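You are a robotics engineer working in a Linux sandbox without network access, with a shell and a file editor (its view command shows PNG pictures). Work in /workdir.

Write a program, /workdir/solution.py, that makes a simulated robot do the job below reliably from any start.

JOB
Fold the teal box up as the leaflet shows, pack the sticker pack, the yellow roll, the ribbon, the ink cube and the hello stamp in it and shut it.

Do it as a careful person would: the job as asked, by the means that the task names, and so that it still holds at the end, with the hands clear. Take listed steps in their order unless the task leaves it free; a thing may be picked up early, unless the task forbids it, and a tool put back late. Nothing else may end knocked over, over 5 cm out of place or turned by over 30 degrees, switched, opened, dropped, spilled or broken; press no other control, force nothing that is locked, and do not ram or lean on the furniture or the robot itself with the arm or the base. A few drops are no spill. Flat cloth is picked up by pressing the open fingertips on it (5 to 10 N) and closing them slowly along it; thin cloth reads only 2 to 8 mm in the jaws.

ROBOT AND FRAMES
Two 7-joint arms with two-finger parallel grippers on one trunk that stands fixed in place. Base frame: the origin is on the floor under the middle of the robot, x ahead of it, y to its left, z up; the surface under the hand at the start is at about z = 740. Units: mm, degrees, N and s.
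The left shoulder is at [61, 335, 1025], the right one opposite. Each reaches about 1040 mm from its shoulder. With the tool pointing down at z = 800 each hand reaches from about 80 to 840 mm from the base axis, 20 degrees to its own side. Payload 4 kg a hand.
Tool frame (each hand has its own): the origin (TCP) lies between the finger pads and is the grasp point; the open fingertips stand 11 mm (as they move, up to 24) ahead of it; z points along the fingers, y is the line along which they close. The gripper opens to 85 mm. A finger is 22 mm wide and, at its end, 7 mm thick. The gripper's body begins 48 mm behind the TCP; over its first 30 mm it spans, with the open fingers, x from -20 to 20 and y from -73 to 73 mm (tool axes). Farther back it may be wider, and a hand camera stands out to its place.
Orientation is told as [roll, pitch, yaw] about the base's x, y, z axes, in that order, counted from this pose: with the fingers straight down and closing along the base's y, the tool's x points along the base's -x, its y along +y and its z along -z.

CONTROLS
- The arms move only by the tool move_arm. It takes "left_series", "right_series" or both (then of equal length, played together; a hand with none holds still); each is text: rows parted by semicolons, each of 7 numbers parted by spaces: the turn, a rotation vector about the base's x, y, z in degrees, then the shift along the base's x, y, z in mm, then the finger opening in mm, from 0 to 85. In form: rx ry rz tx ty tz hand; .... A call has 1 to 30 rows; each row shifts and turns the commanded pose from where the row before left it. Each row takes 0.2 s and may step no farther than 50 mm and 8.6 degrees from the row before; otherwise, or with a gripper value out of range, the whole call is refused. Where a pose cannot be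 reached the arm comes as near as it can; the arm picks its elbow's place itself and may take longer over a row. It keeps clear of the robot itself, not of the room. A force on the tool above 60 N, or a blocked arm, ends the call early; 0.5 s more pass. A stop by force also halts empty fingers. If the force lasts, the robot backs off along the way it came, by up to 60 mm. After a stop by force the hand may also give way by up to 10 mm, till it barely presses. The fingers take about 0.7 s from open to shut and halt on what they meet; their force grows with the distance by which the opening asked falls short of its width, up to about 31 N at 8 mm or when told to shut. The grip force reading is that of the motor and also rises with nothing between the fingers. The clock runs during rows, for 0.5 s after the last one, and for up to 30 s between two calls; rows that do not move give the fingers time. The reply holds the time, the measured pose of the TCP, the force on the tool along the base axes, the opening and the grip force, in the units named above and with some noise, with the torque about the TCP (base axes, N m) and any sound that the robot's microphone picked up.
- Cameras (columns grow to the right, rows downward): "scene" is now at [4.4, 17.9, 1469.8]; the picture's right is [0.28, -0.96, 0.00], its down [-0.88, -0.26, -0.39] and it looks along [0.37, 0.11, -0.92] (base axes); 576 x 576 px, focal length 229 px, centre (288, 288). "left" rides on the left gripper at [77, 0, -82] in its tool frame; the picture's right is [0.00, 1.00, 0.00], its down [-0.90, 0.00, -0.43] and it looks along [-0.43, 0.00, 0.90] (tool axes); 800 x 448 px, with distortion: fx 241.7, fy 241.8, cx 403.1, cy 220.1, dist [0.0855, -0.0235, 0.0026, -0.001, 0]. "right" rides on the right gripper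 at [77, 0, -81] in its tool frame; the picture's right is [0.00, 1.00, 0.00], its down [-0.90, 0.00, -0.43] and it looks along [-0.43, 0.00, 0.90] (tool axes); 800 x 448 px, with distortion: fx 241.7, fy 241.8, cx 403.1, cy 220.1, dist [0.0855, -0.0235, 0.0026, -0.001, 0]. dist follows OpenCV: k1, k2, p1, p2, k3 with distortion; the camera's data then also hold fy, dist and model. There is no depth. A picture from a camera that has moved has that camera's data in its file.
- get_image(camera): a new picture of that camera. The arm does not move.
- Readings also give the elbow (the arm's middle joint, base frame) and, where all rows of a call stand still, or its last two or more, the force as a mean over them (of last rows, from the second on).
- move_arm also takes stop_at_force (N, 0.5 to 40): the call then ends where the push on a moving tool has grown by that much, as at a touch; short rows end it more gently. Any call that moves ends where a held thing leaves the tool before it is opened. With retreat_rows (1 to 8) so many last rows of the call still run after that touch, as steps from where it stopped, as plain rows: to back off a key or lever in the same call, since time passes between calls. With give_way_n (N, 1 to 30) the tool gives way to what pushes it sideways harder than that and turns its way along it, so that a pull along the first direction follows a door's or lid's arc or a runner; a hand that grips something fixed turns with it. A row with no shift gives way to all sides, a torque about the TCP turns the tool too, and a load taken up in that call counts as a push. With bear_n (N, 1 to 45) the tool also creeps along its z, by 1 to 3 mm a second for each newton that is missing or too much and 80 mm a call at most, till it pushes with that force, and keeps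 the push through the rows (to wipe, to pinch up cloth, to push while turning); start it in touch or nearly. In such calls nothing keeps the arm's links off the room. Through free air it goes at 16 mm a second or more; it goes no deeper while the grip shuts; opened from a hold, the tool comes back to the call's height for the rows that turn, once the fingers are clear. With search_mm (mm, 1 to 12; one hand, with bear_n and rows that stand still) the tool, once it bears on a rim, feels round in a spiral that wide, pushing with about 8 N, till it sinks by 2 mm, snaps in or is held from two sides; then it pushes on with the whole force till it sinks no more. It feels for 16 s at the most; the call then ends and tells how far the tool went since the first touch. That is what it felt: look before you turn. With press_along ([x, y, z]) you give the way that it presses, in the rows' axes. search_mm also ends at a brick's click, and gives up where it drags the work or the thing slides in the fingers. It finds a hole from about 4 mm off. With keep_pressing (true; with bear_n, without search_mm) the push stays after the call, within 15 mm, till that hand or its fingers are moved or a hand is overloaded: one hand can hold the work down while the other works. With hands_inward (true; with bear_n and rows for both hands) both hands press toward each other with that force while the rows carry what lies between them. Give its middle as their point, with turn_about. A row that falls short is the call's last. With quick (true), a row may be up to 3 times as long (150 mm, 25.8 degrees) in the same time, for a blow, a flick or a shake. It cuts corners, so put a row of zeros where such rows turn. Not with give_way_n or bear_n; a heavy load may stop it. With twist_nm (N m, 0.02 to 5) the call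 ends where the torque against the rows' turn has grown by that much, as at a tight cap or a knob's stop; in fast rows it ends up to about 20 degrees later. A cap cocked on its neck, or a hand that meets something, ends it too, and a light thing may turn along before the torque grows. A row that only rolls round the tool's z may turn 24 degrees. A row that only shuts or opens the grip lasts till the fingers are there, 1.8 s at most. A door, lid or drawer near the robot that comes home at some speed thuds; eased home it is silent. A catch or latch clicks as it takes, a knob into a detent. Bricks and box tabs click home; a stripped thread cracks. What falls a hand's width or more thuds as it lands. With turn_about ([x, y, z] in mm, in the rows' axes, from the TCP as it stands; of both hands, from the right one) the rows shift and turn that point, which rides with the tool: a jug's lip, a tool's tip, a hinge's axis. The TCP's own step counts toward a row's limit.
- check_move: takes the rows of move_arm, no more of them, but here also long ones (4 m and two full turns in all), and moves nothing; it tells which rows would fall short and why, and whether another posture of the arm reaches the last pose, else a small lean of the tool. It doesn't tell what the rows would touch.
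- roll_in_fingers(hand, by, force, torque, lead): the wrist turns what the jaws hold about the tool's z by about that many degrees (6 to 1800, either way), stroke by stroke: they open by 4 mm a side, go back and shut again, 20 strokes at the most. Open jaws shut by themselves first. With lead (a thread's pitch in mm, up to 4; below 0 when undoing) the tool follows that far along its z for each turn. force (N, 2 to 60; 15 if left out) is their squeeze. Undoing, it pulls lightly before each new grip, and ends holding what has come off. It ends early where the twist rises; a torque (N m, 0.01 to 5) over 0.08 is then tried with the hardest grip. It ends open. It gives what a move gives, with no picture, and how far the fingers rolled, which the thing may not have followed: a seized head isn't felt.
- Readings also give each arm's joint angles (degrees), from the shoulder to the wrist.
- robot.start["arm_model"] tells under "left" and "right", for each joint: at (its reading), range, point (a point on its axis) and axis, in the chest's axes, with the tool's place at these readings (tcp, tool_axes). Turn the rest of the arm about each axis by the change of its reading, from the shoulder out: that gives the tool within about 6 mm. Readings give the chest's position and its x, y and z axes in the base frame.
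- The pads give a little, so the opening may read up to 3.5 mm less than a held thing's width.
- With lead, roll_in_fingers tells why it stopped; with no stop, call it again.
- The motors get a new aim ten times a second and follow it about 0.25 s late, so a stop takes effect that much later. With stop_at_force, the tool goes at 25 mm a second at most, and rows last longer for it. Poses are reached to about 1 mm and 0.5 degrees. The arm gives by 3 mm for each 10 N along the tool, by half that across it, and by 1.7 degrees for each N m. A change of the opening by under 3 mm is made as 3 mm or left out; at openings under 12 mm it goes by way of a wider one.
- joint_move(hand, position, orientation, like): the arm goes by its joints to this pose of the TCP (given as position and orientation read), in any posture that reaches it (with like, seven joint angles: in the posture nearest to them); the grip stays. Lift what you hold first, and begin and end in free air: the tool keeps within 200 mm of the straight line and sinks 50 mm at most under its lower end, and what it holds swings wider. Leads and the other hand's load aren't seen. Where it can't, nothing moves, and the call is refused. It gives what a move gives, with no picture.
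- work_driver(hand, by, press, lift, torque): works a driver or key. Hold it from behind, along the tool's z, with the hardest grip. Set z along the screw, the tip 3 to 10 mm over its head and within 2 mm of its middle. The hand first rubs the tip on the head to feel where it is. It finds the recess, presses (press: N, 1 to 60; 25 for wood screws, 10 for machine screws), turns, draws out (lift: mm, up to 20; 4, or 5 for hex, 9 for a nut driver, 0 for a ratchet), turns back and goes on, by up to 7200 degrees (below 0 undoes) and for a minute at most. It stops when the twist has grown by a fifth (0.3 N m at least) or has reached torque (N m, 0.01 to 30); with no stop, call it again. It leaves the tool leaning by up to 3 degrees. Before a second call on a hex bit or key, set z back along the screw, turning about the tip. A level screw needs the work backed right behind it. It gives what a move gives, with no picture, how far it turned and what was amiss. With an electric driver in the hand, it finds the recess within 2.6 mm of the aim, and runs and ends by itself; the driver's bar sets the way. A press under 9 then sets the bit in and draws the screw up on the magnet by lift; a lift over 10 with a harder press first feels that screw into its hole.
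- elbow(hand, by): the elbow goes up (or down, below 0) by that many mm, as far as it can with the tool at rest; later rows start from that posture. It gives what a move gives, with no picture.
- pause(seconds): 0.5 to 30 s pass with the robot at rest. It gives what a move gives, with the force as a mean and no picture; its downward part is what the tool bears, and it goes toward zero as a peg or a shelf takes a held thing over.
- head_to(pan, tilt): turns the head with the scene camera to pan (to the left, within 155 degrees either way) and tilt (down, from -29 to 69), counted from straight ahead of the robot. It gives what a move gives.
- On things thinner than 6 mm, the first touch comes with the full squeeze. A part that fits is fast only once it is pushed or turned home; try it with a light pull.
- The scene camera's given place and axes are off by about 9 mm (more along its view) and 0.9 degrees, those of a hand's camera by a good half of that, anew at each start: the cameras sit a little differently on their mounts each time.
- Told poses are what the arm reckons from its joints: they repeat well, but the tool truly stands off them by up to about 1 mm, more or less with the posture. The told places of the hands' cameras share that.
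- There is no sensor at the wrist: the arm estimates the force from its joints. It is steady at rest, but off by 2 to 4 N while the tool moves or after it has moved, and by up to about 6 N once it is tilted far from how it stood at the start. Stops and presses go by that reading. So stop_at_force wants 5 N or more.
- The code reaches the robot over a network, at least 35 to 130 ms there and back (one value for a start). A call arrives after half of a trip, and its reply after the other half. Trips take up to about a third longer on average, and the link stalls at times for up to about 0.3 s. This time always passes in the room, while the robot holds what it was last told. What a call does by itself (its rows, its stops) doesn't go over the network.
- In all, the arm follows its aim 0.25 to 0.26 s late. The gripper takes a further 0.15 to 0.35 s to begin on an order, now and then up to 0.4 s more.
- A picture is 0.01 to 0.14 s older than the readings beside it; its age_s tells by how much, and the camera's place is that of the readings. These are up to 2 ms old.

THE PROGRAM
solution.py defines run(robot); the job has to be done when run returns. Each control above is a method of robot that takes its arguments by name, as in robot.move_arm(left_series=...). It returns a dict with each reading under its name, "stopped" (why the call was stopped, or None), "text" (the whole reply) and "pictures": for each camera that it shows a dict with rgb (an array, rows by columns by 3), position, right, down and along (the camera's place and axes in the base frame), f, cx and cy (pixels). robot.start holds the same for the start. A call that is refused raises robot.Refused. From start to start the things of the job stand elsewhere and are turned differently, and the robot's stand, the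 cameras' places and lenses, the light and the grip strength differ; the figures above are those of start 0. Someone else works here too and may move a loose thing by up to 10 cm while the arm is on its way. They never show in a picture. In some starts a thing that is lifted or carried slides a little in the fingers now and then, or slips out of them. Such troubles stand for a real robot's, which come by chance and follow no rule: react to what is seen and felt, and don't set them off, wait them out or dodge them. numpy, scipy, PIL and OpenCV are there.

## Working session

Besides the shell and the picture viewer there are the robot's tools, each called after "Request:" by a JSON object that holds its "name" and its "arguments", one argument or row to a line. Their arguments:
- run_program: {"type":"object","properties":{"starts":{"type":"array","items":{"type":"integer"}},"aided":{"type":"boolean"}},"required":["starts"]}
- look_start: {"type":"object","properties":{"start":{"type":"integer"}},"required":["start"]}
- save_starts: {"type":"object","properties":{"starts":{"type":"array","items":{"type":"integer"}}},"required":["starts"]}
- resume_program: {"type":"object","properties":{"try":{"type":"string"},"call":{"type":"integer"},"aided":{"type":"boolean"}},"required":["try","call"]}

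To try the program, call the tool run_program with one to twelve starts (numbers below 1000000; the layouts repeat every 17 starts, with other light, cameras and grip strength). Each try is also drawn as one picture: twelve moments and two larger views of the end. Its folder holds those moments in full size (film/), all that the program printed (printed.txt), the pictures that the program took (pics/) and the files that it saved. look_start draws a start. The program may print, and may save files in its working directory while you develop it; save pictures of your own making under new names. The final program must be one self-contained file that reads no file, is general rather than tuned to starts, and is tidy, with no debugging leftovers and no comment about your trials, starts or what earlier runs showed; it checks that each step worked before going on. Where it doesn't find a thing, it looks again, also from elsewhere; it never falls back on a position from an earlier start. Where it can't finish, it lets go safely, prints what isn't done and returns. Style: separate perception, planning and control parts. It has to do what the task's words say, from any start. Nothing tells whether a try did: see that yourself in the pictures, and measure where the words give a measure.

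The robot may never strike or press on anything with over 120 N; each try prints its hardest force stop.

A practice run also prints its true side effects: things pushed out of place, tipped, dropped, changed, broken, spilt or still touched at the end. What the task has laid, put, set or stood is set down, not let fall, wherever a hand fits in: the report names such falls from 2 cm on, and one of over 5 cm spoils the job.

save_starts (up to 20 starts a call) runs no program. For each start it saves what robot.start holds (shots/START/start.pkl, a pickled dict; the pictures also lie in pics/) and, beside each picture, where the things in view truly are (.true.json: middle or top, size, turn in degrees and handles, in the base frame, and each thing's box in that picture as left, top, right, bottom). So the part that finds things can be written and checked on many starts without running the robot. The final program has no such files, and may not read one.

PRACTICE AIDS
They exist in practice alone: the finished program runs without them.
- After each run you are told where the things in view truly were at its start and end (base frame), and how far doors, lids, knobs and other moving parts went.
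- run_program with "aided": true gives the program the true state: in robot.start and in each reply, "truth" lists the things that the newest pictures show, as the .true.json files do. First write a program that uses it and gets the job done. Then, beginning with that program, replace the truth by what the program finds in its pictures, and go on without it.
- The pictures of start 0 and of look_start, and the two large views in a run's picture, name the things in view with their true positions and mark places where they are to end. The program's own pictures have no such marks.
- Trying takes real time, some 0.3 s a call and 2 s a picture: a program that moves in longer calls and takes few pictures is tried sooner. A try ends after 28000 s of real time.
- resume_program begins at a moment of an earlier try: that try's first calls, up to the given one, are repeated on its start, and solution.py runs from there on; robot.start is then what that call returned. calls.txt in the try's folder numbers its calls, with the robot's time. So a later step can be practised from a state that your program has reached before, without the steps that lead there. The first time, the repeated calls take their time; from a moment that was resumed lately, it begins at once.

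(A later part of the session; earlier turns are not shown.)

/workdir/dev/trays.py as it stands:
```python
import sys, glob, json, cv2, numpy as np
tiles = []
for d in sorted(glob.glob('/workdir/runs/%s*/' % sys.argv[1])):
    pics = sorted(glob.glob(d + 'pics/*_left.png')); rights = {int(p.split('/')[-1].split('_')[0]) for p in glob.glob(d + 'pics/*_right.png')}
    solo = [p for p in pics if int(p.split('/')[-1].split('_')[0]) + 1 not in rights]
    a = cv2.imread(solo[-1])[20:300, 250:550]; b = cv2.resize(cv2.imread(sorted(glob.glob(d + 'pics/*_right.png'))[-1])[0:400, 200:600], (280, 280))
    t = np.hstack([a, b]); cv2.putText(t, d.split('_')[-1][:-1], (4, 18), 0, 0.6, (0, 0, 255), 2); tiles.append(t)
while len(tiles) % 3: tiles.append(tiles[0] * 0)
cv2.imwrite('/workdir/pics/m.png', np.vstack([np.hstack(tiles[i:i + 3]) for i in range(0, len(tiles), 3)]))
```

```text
truly, at the start (base frame, mm): teal box middle [487.0, -228.0, 741.0], turned -170.0 degrees; sticker pack middle [530.0, 92.0, 748.0], turned 71.0 degrees; teal box inside top [487.0, -230.0, 743.0], turned -170.0 degrees; yellow roll middle [452.0, 56.0, 751.0], turned -86.0 degrees; ribbon middle [379.0, 234.0, 749.0], turned -18.0 degrees; ink cube middle [567.0, -10.0, 749.0], turned -45.0 degrees; hello stamp middle [606.0, 186.0, 750.0], turned -82.0 degrees; black thumb nut middle [550.0, 400.0, 867.0], turned -90.0 degrees; white drive gear middle [550.0, 400.0, 853.0], turned -90.0 degrees; orange collar middle [550.0, 400.0, 841.0], turned -90.0 degrees; ball bearing middle [550.0, 400.0, 829.0], turned -90.0 degrees; new roller middle [500.0, 280.0, 754.0], turned -90.0 degrees; brass sleeve middle [550.0, 400.0, 815.0], turned -90.0 degrees; green guide wheel middle [550.0, 400.0, 801.0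], turned -90.0 degrees; worn roller middle [550.0, 400.0, 782.0], turned -90.0 degrees; teal box front wall middle [469.0, -125.0, 741.0], turned to -0.0 degrees (shut 90.0, open 0.0)
truly, at the end (base frame, mm): teal box middle [445.0, -230.0, 741.0], turned -178.0 degrees; sticker pack middle [486.0, -182.0, 751.0], turned 2.0 degrees; teal box inside top [445.0, -231.0, 743.0], turned -178.0 degrees; yellow roll middle [452.0, 56.0, 751.0], turned -86.0 degrees; ribbon middle [379.0, 234.0, 749.0], turned -18.0 degrees; ink cube middle [567.0, -10.0, 749.0], turned -45.0 degrees; hello stamp middle [606.0, 186.0, 750.0], turned -82.0 degrees; teal box lid flap middle [453.0, -465.0, 885.0], turned to 51.3 degrees (shut 90.0, open 0.0); teal box lid middle [451.0, -406.0, 818.0], turned to -0.1 degrees (shut 90.0, open 0.0); teal box left lid wing middle [532.0, -394.0, 834.0], turned to 92.7 degrees (shut 90.0, open 0.0); teal box right lid wing middle [369.0, -400.0, 834.0], turned to 92.9 degrees (shut 90.0, open 0.0); teal box wall top middle [443.0, -151.0, 787.0], turned to 84.7 degrees (shut 90.0, open 0.0); teal box front wall middle [443.0, -148.0, 764.0], turned to 89.4 degrees (shut 90.0, open 0.0); teal box inner wall middle [443.0, -155.0, 765.0], turned to 94.4 degrees (shut 90.0, open 0.0); teal box left front ear middle [501.0, -149.0, 765.0], turned to 89.6 degrees (shut 90.0, open 0.0); teal box back wall middle [448.0, -329.0, 756.0], turned to 39.2 degrees (shut 90.0, open 0.0)
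truly, parts that move: teal box front wall turns from 90 (shut) to 0 (open) degrees: -0 at the start, -0.2 to 90.7 on the way, 89.4 at the end; teal box lid turns from 90 (shut) to 0 (open) degrees: 0 at the start, -0.3 to 1.6 on the way, -0.1 at the end; teal box back wall turns from 90 (shut) to 0 (open) degrees: -0 at the start, -0.1 to 91.1 on the way, 39.2 at the end; teal box inner wall turns from 90 (shut) to 0 (open) degrees: 0 at the start, 0 to 109.1 on the way, 94.4 at the end; teal box left lid wing turns from 90 (shut) to 0 (open) degrees: 0 at the start, 0 to 164.2 on the way, 92.7 at the end; teal box wall top turns from 90 (shut) to 0 (open) degrees: -0 at the start, -0 to 98.1 on the way, 84.7 at the end; teal box left back ear turns from 90 (shut) to 0 (open) degrees: 0 at the start, -40 to 154.9 on the way, 86.4 at the end; teal box right lid wing turns from 90 (shut) to 0 (open) degrees: 0 at the start, 0 to 164.5 on the way, 92.9 at the end
packing the sticker pack: it slipped out of the fingers
packing the sticker pack: there is no room to take it
packing the sticker pack: there is no room to take it
packing the sticker pack: there is no room to take it
packing the sticker pack: there is no room to take it
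packing the sticker pack: there is no room to take it
packing the sticker pack: there is no room to take it
packing the sticker pack: there is no room to take it
packing the sticker pack: there is no room to take it
packing the sticker pack: there is no room to take it
packing the sticker pack: there is no room to take it
packing the sticker pack: there is no room to take it
Stopped, since the sticker pack could not be packed. Not done: packing the sticker pack, packing the yellow roll, packing the ribbon, packing the ink cube, packing the hello stamp, shutting the box.

start 6647: the program ran to its end; ended at 775 s after 337 calls; force stops 0; side effects: none; picture: runs/093_start6647/film.png
truly, at the start (base frame, mm): teal box middle [409.0, -109.0, 741.0], turned 165.0 degrees; sticker pack middle [490.0, 136.0, 748.0], turned -57.0 degrees; teal box inside top [408.0, -110.0, 743.0], turned 165.0 degrees; yellow roll middle [479.0, 245.0, 751.0], turned 138.0 degrees; ribbon middle [314.0, 105.0, 749.0], turned -25.0 degrees; ink cube middle [368.0, 170.0, 749.0], turned 170.0 degrees; hello stamp middle [319.0, 334.0, 750.0], turned 14.0 degrees; teal box leaflet middle [699.0, -93.0, 873.0], turned -94.0 degrees; teal box left side middle [514.0, -137.0, 741.0], turned to 0.0 degrees (shut 90.0, open 0.0); teal box left front ear middle [542.0, -34.0, 741.0], turned to -0.0 degrees (shut 90.0, open 0.0); teal box left back ear middle [487.0, -237.0, 741.0], turned to 0.0 degrees (shut 90.0, open 0.0); teal box front wall middle [436.0, -8.0, 741.0], turned to -0.0 degrees (shut 90.0, open 0.0); teal box wall top middle [443.0, 17.0, 741.0], turned to -0.0 degrees (shut 90.0, open 0.0); black thumb nut middle [500.0, 500.0, 867.0], turned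 -90.0 degrees; teal box back wall middle [381.0, -209.0, 741.0], turned to -0.0 degrees (shut 90.0, open 0.0); white drive gear middle [500.0, 500.0, 853.0], turned -90.0 degrees
truly, at the end (base frame, mm): teal box middle [407.0, -231.0, 741.0], turned -175.0 degrees; teal box inside top [407.0, -233.0, 743.0], turned -175.0 degrees; teal box wall top middle [400.0, -153.0, 787.0], turned to 80.5 degrees (shut 90.0, open 0.0); teal box front wall middle [399.0, -149.0, 764.0], turned to 89.4 degrees (shut 90.0, open 0.0); teal box inner wall middle [400.0, -157.0, 765.0], turned to 98.4 degrees (shut 90.0, open 0.0); teal box lid flap middle [400.0, -161.0, 769.0], turned to 87.2 degrees (shut 90.0, open 0.0); teal box left front ear middle [458.0, -148.0, 764.0], turned to 89.6 degrees (shut 90.0, open 0.0); teal box lid middle [407.0, -238.0, 787.0], turned to 92.3 degrees (shut 90.0, open 0.0); teal box right lid wing middle [326.0, -242.0, 769.0], turned to 91.5 degrees (shut 90.0, open 0.0); teal box right side middle [320.0, -239.0, 764.0], turned to 89.1 degrees (shut 90.0, open 0.0); teal box left lid wing middle [489.0, -228.0, 769.0], turned to 89.8 degrees (shut 90.0, open 0.0); teal box left side middle [493.0, -223.0, 764.0], turned to 89.1 degrees (shut 90.0, open 0.0); teal box back wall middle [414.0, -313.0, 764.0], turned to 87.5 degrees (shut 90.0, open 0.0); teal box left back ear middle [475.0, -304.0, 764.0], turned to 89.5 degrees (shut 90.0, open 0.0); teal box leaflet middle [699.0, -93.0, 873.0], turned -94.0 degrees
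truly, parts that move: teal box left side turns from 90 (shut) to 0 (open) degrees: 0 at the start, 0 to 146.8 on the way, 89.1 at the end; teal box left front ear turns from 90 (shut) to 0 (open) degrees: -0 at the start, -28 to 149 on the way, 89.6 at the end; teal box left back ear turns from 90 (shut) to 0 (open) degrees: 0 at the start, -28 to 155.2 on the way, 89.5 at the end; teal box front wall turns from 90 (shut) to 0 (open) degrees: -0 at the start, -0.2 to 90.7 on the way, 89.4 at the end; teal box wall top turns from 90 (shut) to 0 (open) degrees: -0 at the start, -0 to 81.7 on the way, 80.5 at the end; teal box back wall turns from 90 (shut) to 0 (open) degrees: -0 at the start, -0.4 to 91.3 on the way, 87.5 at the end; teal box inner wall turns from 90 (shut) to 0 (open) degrees: 0 at the start, 0 to 123 on the way, 98.4 at the end; teal box lid turns from 90 (shut) to 0 (open) degrees: 0 at the start, -0.2 to 92.3 on the way, 92.3 at the end
The box is folded, packed and shut.

start 7758: the program ran to its end; ended at 1047 s after 443 calls; force stops 2, the hardest at 68 N; side effects: none; picture: runs/093_start7758/film.png
truly, at the start (base frame, mm): teal box middle [420.0, -298.0, 741.0], turned 169.0 degrees; sticker pack middle [594.0, -22.0, 748.0], turned -63.0 degrees; teal box inside top [420.0, -300.0, 743.0], turned 169.0 degrees; yellow roll middle [438.0, 22.0, 751.0], turned -90.0 degrees; ribbon middle [494.0, -77.0, 749.0], turned -168.0 degrees; ink cube middle [692.0, 47.0, 749.0], turned 15.0 degrees; hello stamp middle [509.0, 117.0, 750.0], turned 163.0 degrees; black thumb nut middle [550.0, 300.0, 867.0], turned -90.0 degrees; teal box left side middle [528.0, -319.0, 741.0], turned to 0.0 degrees (shut 90.0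, open 0.0); white drive gear middle [550.0, 300.0, 853.0], turned -90.0 degrees; teal box back wall middle [401.0, -401.0, 741.0], turned to -0.0 degrees (shut 90.0, open 0.0); orange collar middle [550.0, 300.0, 841.0], turned -90.0 degrees; teal box front wall middle [440.0, -196.0, 741.0], turned to -0.0 degrees (shut 90.0, open 0.0); teal box left back ear middle [508.0, -421.0, 741.0], turned to 0.0 degrees (shut 90.0, open 0.0); teal box right side middle [313.0, -278.0, 741.0], turned to 0.0 degrees (shut 90.0, open 0.0); ball bearing middle [550.0, 300.0, 829.0], turned -90.0 degrees
truly, at the end (base frame, mm): teal box middle [454.0, -236.0, 741.0], turned 179.0 degrees; teal box inside top [454.0, -238.0, 743.0], turned 179.0 degrees; teal box wall top middle [456.0, -157.0, 787.0], turned to 78.6 degrees (shut 90.0, open 0.0); teal box front wall middle [456.0, -154.0, 764.0], turned to 89.5 degrees (shut 90.0, open 0.0); teal box inner wall middle [456.0, -161.0, 766.0], turned to 100.3 degrees (shut 90.0, open 0.0); teal box lid flap middle [456.0, -166.0, 767.0], turned to 86.8 degrees (shut 90.0, open 0.0); teal box left front ear middle [514.0, -159.0, 764.0], turned to 89.6 degrees (shut 90.0, open 0.0); teal box lid middle [454.0, -243.0, 786.0], turned to 92.8 degrees (shut 90.0, open 0.0); teal box left lid wing middle [536.0, -241.0, 769.0], turned to 90.5 degrees (shut 90.0, open 0.0); teal box right lid wing middle [373.0, -238.0, 769.0], turned to 91.7 degrees (shut 90.0, open 0.0); teal box left side middle [541.0, -237.0, 764.0], turned to 89.2 degrees (shut 90.0, open 0.0); teal box right side middle [368.0, -234.0, 764.0], turned to 89.2 degrees (shut 90.0, open 0.0); teal box back wall middle [453.0, -318.0, 764.0], turned to 87.5 degrees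 (shut 90.0, open 0.0); new roller middle [500.0, 180.0, 754.0], turned -90.0 degrees; teal box leaflet middle [777.0, -305.0, 873.0], turned -90.0 degrees; black thumb nut middle [550.0, 300.0, 867.0], turned -90.0 degrees
truly, parts that move: teal box left side turns from 90 (shut) to 0 (open) degrees: 0 at the start, 0 to 156.8 on the way, 89.2 at the end; teal box back wall turns from 90 (shut) to 0 (open) degrees: -0 at the start, -1 to 91.4 on the way, 87.5 at the end; teal box front wall turns from 90 (shut) to 0 (open) degrees: -0 at the start, -0.2 to 107.6 on the way, 89.5 at the end; teal box left back ear turns from 90 (shut) to 0 (open) degrees: 0 at the start, -64.4 to 160.3 on the way, 90 at the end; teal box right side turns from 90 (shut) to 0 (open) degrees: 0 at the start, 0 to 154.2 on the way, 89.2 at the end; teal box lid turns from 90 (shut) to 0 (open) degrees: 0 at the start, -0.4 to 92.8 on the way, 92.8 at the end; teal box inner wall turns from 90 (shut) to 0 (open) degrees: 0 at the start, 0 to 123.1 on the way, 100.3 at the end; teal box wall top turns from 90 (shut) to 0 (open) degrees: -0 at the start, -0 to 81.3 on the way, 78.6 at the end
folding the far side: stopped in row 11 (left hand): the force on the tool passed its limit at 60 N (the readings are from after the stop); the commanded pose is now the measured one
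locking the front wall: the inner wall is caught on its way down
locking the front wall: the inner wall is caught on its way down
locking the front wall: stopped in row 5 (left hand): the force on the tool passed its limit at 68 N (the readings are from after the stop); the commanded pose is now the measured one
The box is folded, packed and shut.

start 8869: the program ran to its end; ended at 745 s after 327 calls; force stops 0; side effects: none; picture: runs/093_start8869/film.png
truly, at the start (base frame, mm): teal box middle [408.0, -196.0, 741.0], turned 156.0 degrees; sticker pack middle [478.0, 44.0, 748.0], turned 147.0 degrees; teal box inside top [407.0, -198.0, 743.0], turned 156.0 degrees; yellow roll middle [325.0, 239.0, 751.0], turned -113.0 degrees; ribbon middle [500.0, 256.0, 749.0], turned 90.0 degrees; ink cube middle [299.0, 4.0, 749.0], turned 15.0 degrees; hello stamp middle [351.0, 89.0, 750.0], turned 57.0 degrees; black thumb nut middle [500.0, 450.0, 867.0], turned -90.0 degrees; white drive gear middle [500.0, 450.0, 853.0], turned -90.0 degrees; orange collar middle [500.0, 450.0, 841.0], turned -90.0 degrees; ball bearing middle [500.0, 450.0, 829.0], turned -90.0 degrees; teal box left side middle [507.0, -241.0, 741.0], turned to 0.0 degrees (shut 90.0, open 0.0); new roller middle [450.0, 330.0, 754.0], turned -90.0 degrees; brass sleeve middle [500.0, 450.0, 815.0], turned -90.0 degrees; teal box left back ear middle [464.0, -336.0, 741.0], turned to 0.0 degrees (shut 90.0, open 0.0); teal box left front ear middle [551.0, -144.0, 741.0], turned to -0.0 degrees (shut 90.0, open 0.0)
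truly, at the end (base frame, mm): teal box middle [423.0, -229.0, 741.0], turned -179.0 degrees; teal box inside top [424.0, -231.0, 743.0], turned -179.0 degrees; teal box wall top middle [422.0, -150.0, 787.0], turned to 79.8 degrees (shut 90.0, open 0.0); teal box front wall middle [422.0, -147.0, 764.0], turned to 89.4 degrees (shut 90.0, open 0.0); teal box inner wall middle [422.0, -154.0, 766.0], turned to 99.2 degrees (shut 90.0, open 0.0); teal box lid flap middle [422.0, -159.0, 768.0], turned to 87.0 degrees (shut 90.0, open 0.0); teal box left front ear middle [480.0, -149.0, 764.0], turned to 89.6 degrees (shut 90.0, open 0.0); teal box lid middle [424.0, -236.0, 786.0], turned to 92.6 degrees (shut 90.0, open 0.0); teal box right lid wing middle [342.0, -235.0, 769.0], turned to 92.9 degrees (shut 90.0, open 0.0); teal box left lid wing middle [505.0, -231.0, 769.0], turned to 92.0 degrees (shut 90.0, open 0.0); teal box right side middle [337.0, -231.0, 764.0], turned to 89.1 degrees (shut 90.0, open 0.0); teal box left side middle [510.0, -227.0, 764.0], turned to 89.1 degrees (shut 90.0, open 0.0); teal box back wall middle [425.0, -312.0, 764.0], turned to 87.5 degrees (shut 90.0, open 0.0); teal box leaflet middle [729.0, -140.0, 873.0], turned -90.0 degrees; new roller middle [450.0, 330.0, 754.0], turned -90.0 degrees
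truly, parts that move: teal box left side turns from 90 (shut) to 0 (open) degrees: 0 at the start, 0 to 149.1 on the way, 89.1 at the end; teal box left back ear turns from 90 (shut) to 0 (open) degrees: 0 at the start, -36.9 to 155.7 on the way, 89.7 at the end; teal box left front ear turns from 90 (shut) to 0 (open) degrees: -0 at the start, -37 to 149.8 on the way, 89.6 at the end; teal box lid turns from 90 (shut) to 0 (open) degrees: -0 at the start, -0.3 to 92.6 on the way, 92.6 at the end; teal box back wall turns from 90 (shut) to 0 (open) degrees: -0 at the start, -0.1 to 91.2 on the way, 87.5 at the end; teal box inner wall turns from 90 (shut) to 0 (open) degrees: 0 at the start, 0 to 109.9 on the way, 99.2 at the end; teal box left lid wing turns from 90 (shut) to 0 (open) degrees: 0 at the start, 0 to 165 on the way, 92 at the end; teal box wall top turns from 90 (shut) to 0 (open) degrees: -0 at the start, -0 to 98.5 on the way, 79.8 at the end
The box is folded, packed and shut.

start 9970: the program ran to its end; ended at 1032 s after 429 calls; force stops 0; side effects: none; picture: runs/093_start9970/film.png
truly, at the start (base frame, mm): teal box middle [396.0, -181.0, 741.0], turned 153.0 degrees; sticker pack middle [339.0, 145.0, 748.0], turned 164.0 degrees; teal box inside top [395.0, -183.0, 743.0], turned 153.0 degrees; yellow roll middle [640.0, 68.0, 751.0], turned -149.0 degrees; ribbon middle [535.0, 94.0, 749.0], turned -159.0 degrees; ink cube middle [298.0, 14.0, 749.0], turned -171.0 degrees; hello stamp middle [399.0, 58.0, 750.0], turned -44.0 degrees; black thumb nut middle [500.0, 400.0, 867.0], turned -90.0 degrees; new roller middle [450.0, 280.0, 754.0], turned -90.0 degrees; white drive gear middle [500.0, 400.0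, 853.0], turned -90.0 degrees; teal box left side middle [493.0, -230.0, 741.0], turned to 0.0 degrees (shut 90.0, open 0.0); orange collar middle [500.0, 400.0, 841.0], turned -90.0 degrees; teal box front wall middle [442.0, -88.0, 741.0], turned to -0.0 degrees (shut 90.0, open 0.0); teal box back wall middle [349.0, -274.0, 741.0], turned to -0.0 degrees (shut 90.0, open 0.0); ball bearing middle [500.0, 400.0, 829.0], turned -90.0 degrees; teal box wall top middle [454.0, -65.0, 741.0], turned to -0.0 degrees (shut 90.0, open 0.0)
truly, at the end (base frame, mm): teal box middle [420.0, -224.0, 741.0], turned -174.0 degrees; teal box inside top [421.0, -226.0, 743.0], turned -174.0 degrees; teal box wall top middle [412.0, -146.0, 787.0], turned to 79.6 degrees (shut 90.0, open 0.0); teal box front wall middle [412.0, -142.0, 764.0], turned to 89.5 degrees (shut 90.0, open 0.0); teal box lid flap middle [413.0, -154.0, 769.0], turned to 87.7 degrees (shut 90.0, open 0.0); teal box inner wall middle [413.0, -150.0, 766.0], turned to 99.3 degrees (shut 90.0, open 0.0); teal box left front ear middle [470.0, -140.0, 764.0], turned to 89.6 degrees (shut 90.0, open 0.0); teal box lid middle [421.0, -231.0, 787.0], turned to 91.9 degrees (shut 90.0, open 0.0); teal box right lid wing middle [340.0, -236.0, 770.0], turned to 93.3 degrees (shut 90.0, open 0.0); teal box left lid wing middle [500.0, -219.0, 770.0], turned to 98.0 degrees (shut 90.0, open 0.0); teal box right side middle [334.0, -233.0, 764.0], turned to 89.0 degrees (shut 90.0, open 0.0); teal box left side middle [507.0, -215.0, 764.0], turned to 89.0 degrees (shut 90.0, open 0.0); teal box back wall middle [429.0, -306.0, 764.0], turned to 87.7 degrees (shut 90.0, open 0.0); teal box leaflet middle [726.0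, -207.0, 873.0], turned -92.0 degrees; new roller middle [450.0, 280.0, 754.0], turned -90.0 degrees
truly, parts that move: teal box left side turns from 90 (shut) to 0 (open) degrees: 0 at the start, 0 to 150.8 on the way, 89 at the end; teal box front wall turns from 90 (shut) to 0 (open) degrees: -0 at the start, -0.1 to 107.7 on the way, 89.5 at the end; teal box back wall turns from 90 (shut) to 0 (open) degrees: -0 at the start, -0.5 to 90.8 on the way, 87.7 at the end; teal box wall top turns from 90 (shut) to 0 (open) degrees: -0 at the start, -0 to 80.9 on the way, 79.6 at the end; teal box lid turns from 90 (shut) to 0 (open) degrees: -0 at the start, -0.3 to 91.9 on the way, 91.9 at the end; teal box inner wall turns from 90 (shut) to 0 (open) degrees: 0 at the start, 0 to 121.6 on the way, 99.3 at the end; teal box left lid wing turns from 90 (shut) to 0 (open) degrees: 0 at the start, 0 to 169.9 on the way, 98 at the end; teal box right lid wing turns from 90 (shut) to 0 (open) degrees: 0 at the start, 0 to 166.5 on the way, 93.3 at the end
locking the front wall: the inner wall is caught on its way down
packing the sticker pack: it was not found at close range
The box is folded, packed and shut.

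start 11083: the program ran to its end; ended at 942 s after 377 calls; force stops 0; side effects: none; picture: runs/093_start11083/film.png
truly, at the start (base frame, mm): teal box middle [475.0, -252.0, 741.0], turned 171.0 degrees; sticker pack middle [491.0, 104.0, 748.0], turned 77.0 degrees; teal box inside top [475.0, -254.0, 743.0], turned 171.0 degrees; yellow roll middle [652.0, -9.0, 751.0], turned 153.0 degrees; ribbon middle [571.0, 28.0, 749.0], turned -2.0 degrees; ink cube middle [336.0, 105.0, 749.0], turned -53.0 degrees; hello stamp middle [368.0, 4.0, 750.0], turned 11.0 degrees; black thumb nut middle [500.0, 350.0, 867.0], turned -90.0 degrees; white drive gear middle [500.0, 350.0, 853.0], turned -90.0 degrees; teal box leaflet middle [724.0, -314.0, 873.0], turned -92.0 degrees; orange collar middle [500.0, 350.0, 841.0], turned -90.0 degrees; teal box left back ear middle [568.0, -371.0, 741.0], turned to 0.0 degrees (shut 90.0, open 0.0); ball bearing middle [500.0, 350.0, 829.0], turned -90.0 degrees; teal box back wall middle [460.0, -355.0, 741.0], turned to -0.0 degrees (shut 90.0, open 0.0); new roller middle [450.0, 230.0, 754.0], turned -90.0 degrees; teal box left side middle [583.0, -269.0, 741.0], turned to 0.0 degrees (shut 90.0, open 0.0)
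truly, at the end (base frame, mm): teal box middle [421.0, -223.0, 741.0], turned -179.0 degrees; teal box inside top [421.0, -224.0, 743.0], turned -179.0 degrees; teal box wall top middle [419.0, -144.0, 787.0], turned to 80.4 degrees (shut 90.0, open 0.0); teal box front wall middle [419.0, -141.0, 764.0], turned to 89.4 degrees (shut 90.0, open 0.0); teal box inner wall middle [419.0, -148.0, 765.0], turned to 98.6 degrees (shut 90.0, open 0.0); teal box lid flap middle [419.0, -152.0, 768.0], turned to 86.8 degrees (shut 90.0, open 0.0); teal box left front ear middle [477.0, -143.0, 764.0], turned to 89.6 degrees (shut 90.0, open 0.0); teal box lid middle [421.0, -229.0, 786.0], turned to 92.8 degrees (shut 90.0, open 0.0); teal box right lid wing middle [340.0, -228.0, 769.0], turned to 93.3 degrees (shut 90.0, open 0.0); teal box right side middle [334.0, -224.0, 764.0], turned to 89.2 degrees (shut 90.0, open 0.0); teal box left lid wing middle [502.0, -225.0, 769.0], turned to 92.3 degrees (shut 90.0, open 0.0); teal box left side middle [507.0, -221.0, 764.0], turned to 89.2 degrees (shut 90.0, open 0.0); teal box back wall middle [422.0, -305.0, 764.0], turned to 87.4 degrees (shut 90.0, open 0.0); new roller middle [450.0, 230.0, 754.0], turned -90.0 degrees; teal box leaflet middle [724.0, -314.0, 873.0], turned -92.0 degrees; black thumb nut middle [500.0, 350.0, 867.0], turned -90.0 degrees
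truly, parts that move: teal box left back ear turns from 90 (shut) to 0 (open) degrees: 0 at the start, -36.7 to 156.1 on the way, 89.6 at the end; teal box back wall turns from 90 (shut) to 0 (open) degrees: -0 at the start, -0.2 to 90.9 on the way, 87.4 at the end; teal box left side turns from 90 (shut) to 0 (open) degrees: 0 at the start, 0 to 149 on the way, 89.2 at the end; teal box lid turns from 90 (shut) to 0 (open) degrees: 0 at the start, -0.4 to 92.8 on the way, 92.8 at the end; teal box inner wall turns from 90 (shut) to 0 (open) degrees: 0 at the start, 0 to 122.7 on the way, 98.6 at the end; teal box wall top turns from 90 (shut) to 0 (open) degrees: -0 at the start, -0 to 82 on the way, 80.4 at the end; teal box right lid wing turns from 90 (shut) to 0 (open) degrees: 0 at the start, 0 to 166.7 on the way, 93.3 at the end; teal box front wall turns from 90 (shut) to 0 (open) degrees: -0 at the start, -0.2 to 108.8 on the way, 89.4 at the end
locking the front wall: the doubled wall is not between the fingers
locking the front wall: the inner wall is caught on its way down
The box is folded, packed and shut.
```

```bash
cd /workdir && md5sum solution.py dev/final_A.py && wc -l solution.py && python3 dev/trays.py 093 && ls pics/m.png
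```

```text
a1bccbd4f0e2707669e90b20961e3fe6  solution.py
a1bccbd4f0e2707669e90b20961e3fe6  dev/final_A.py
2219 solution.py
pics/m.png
```

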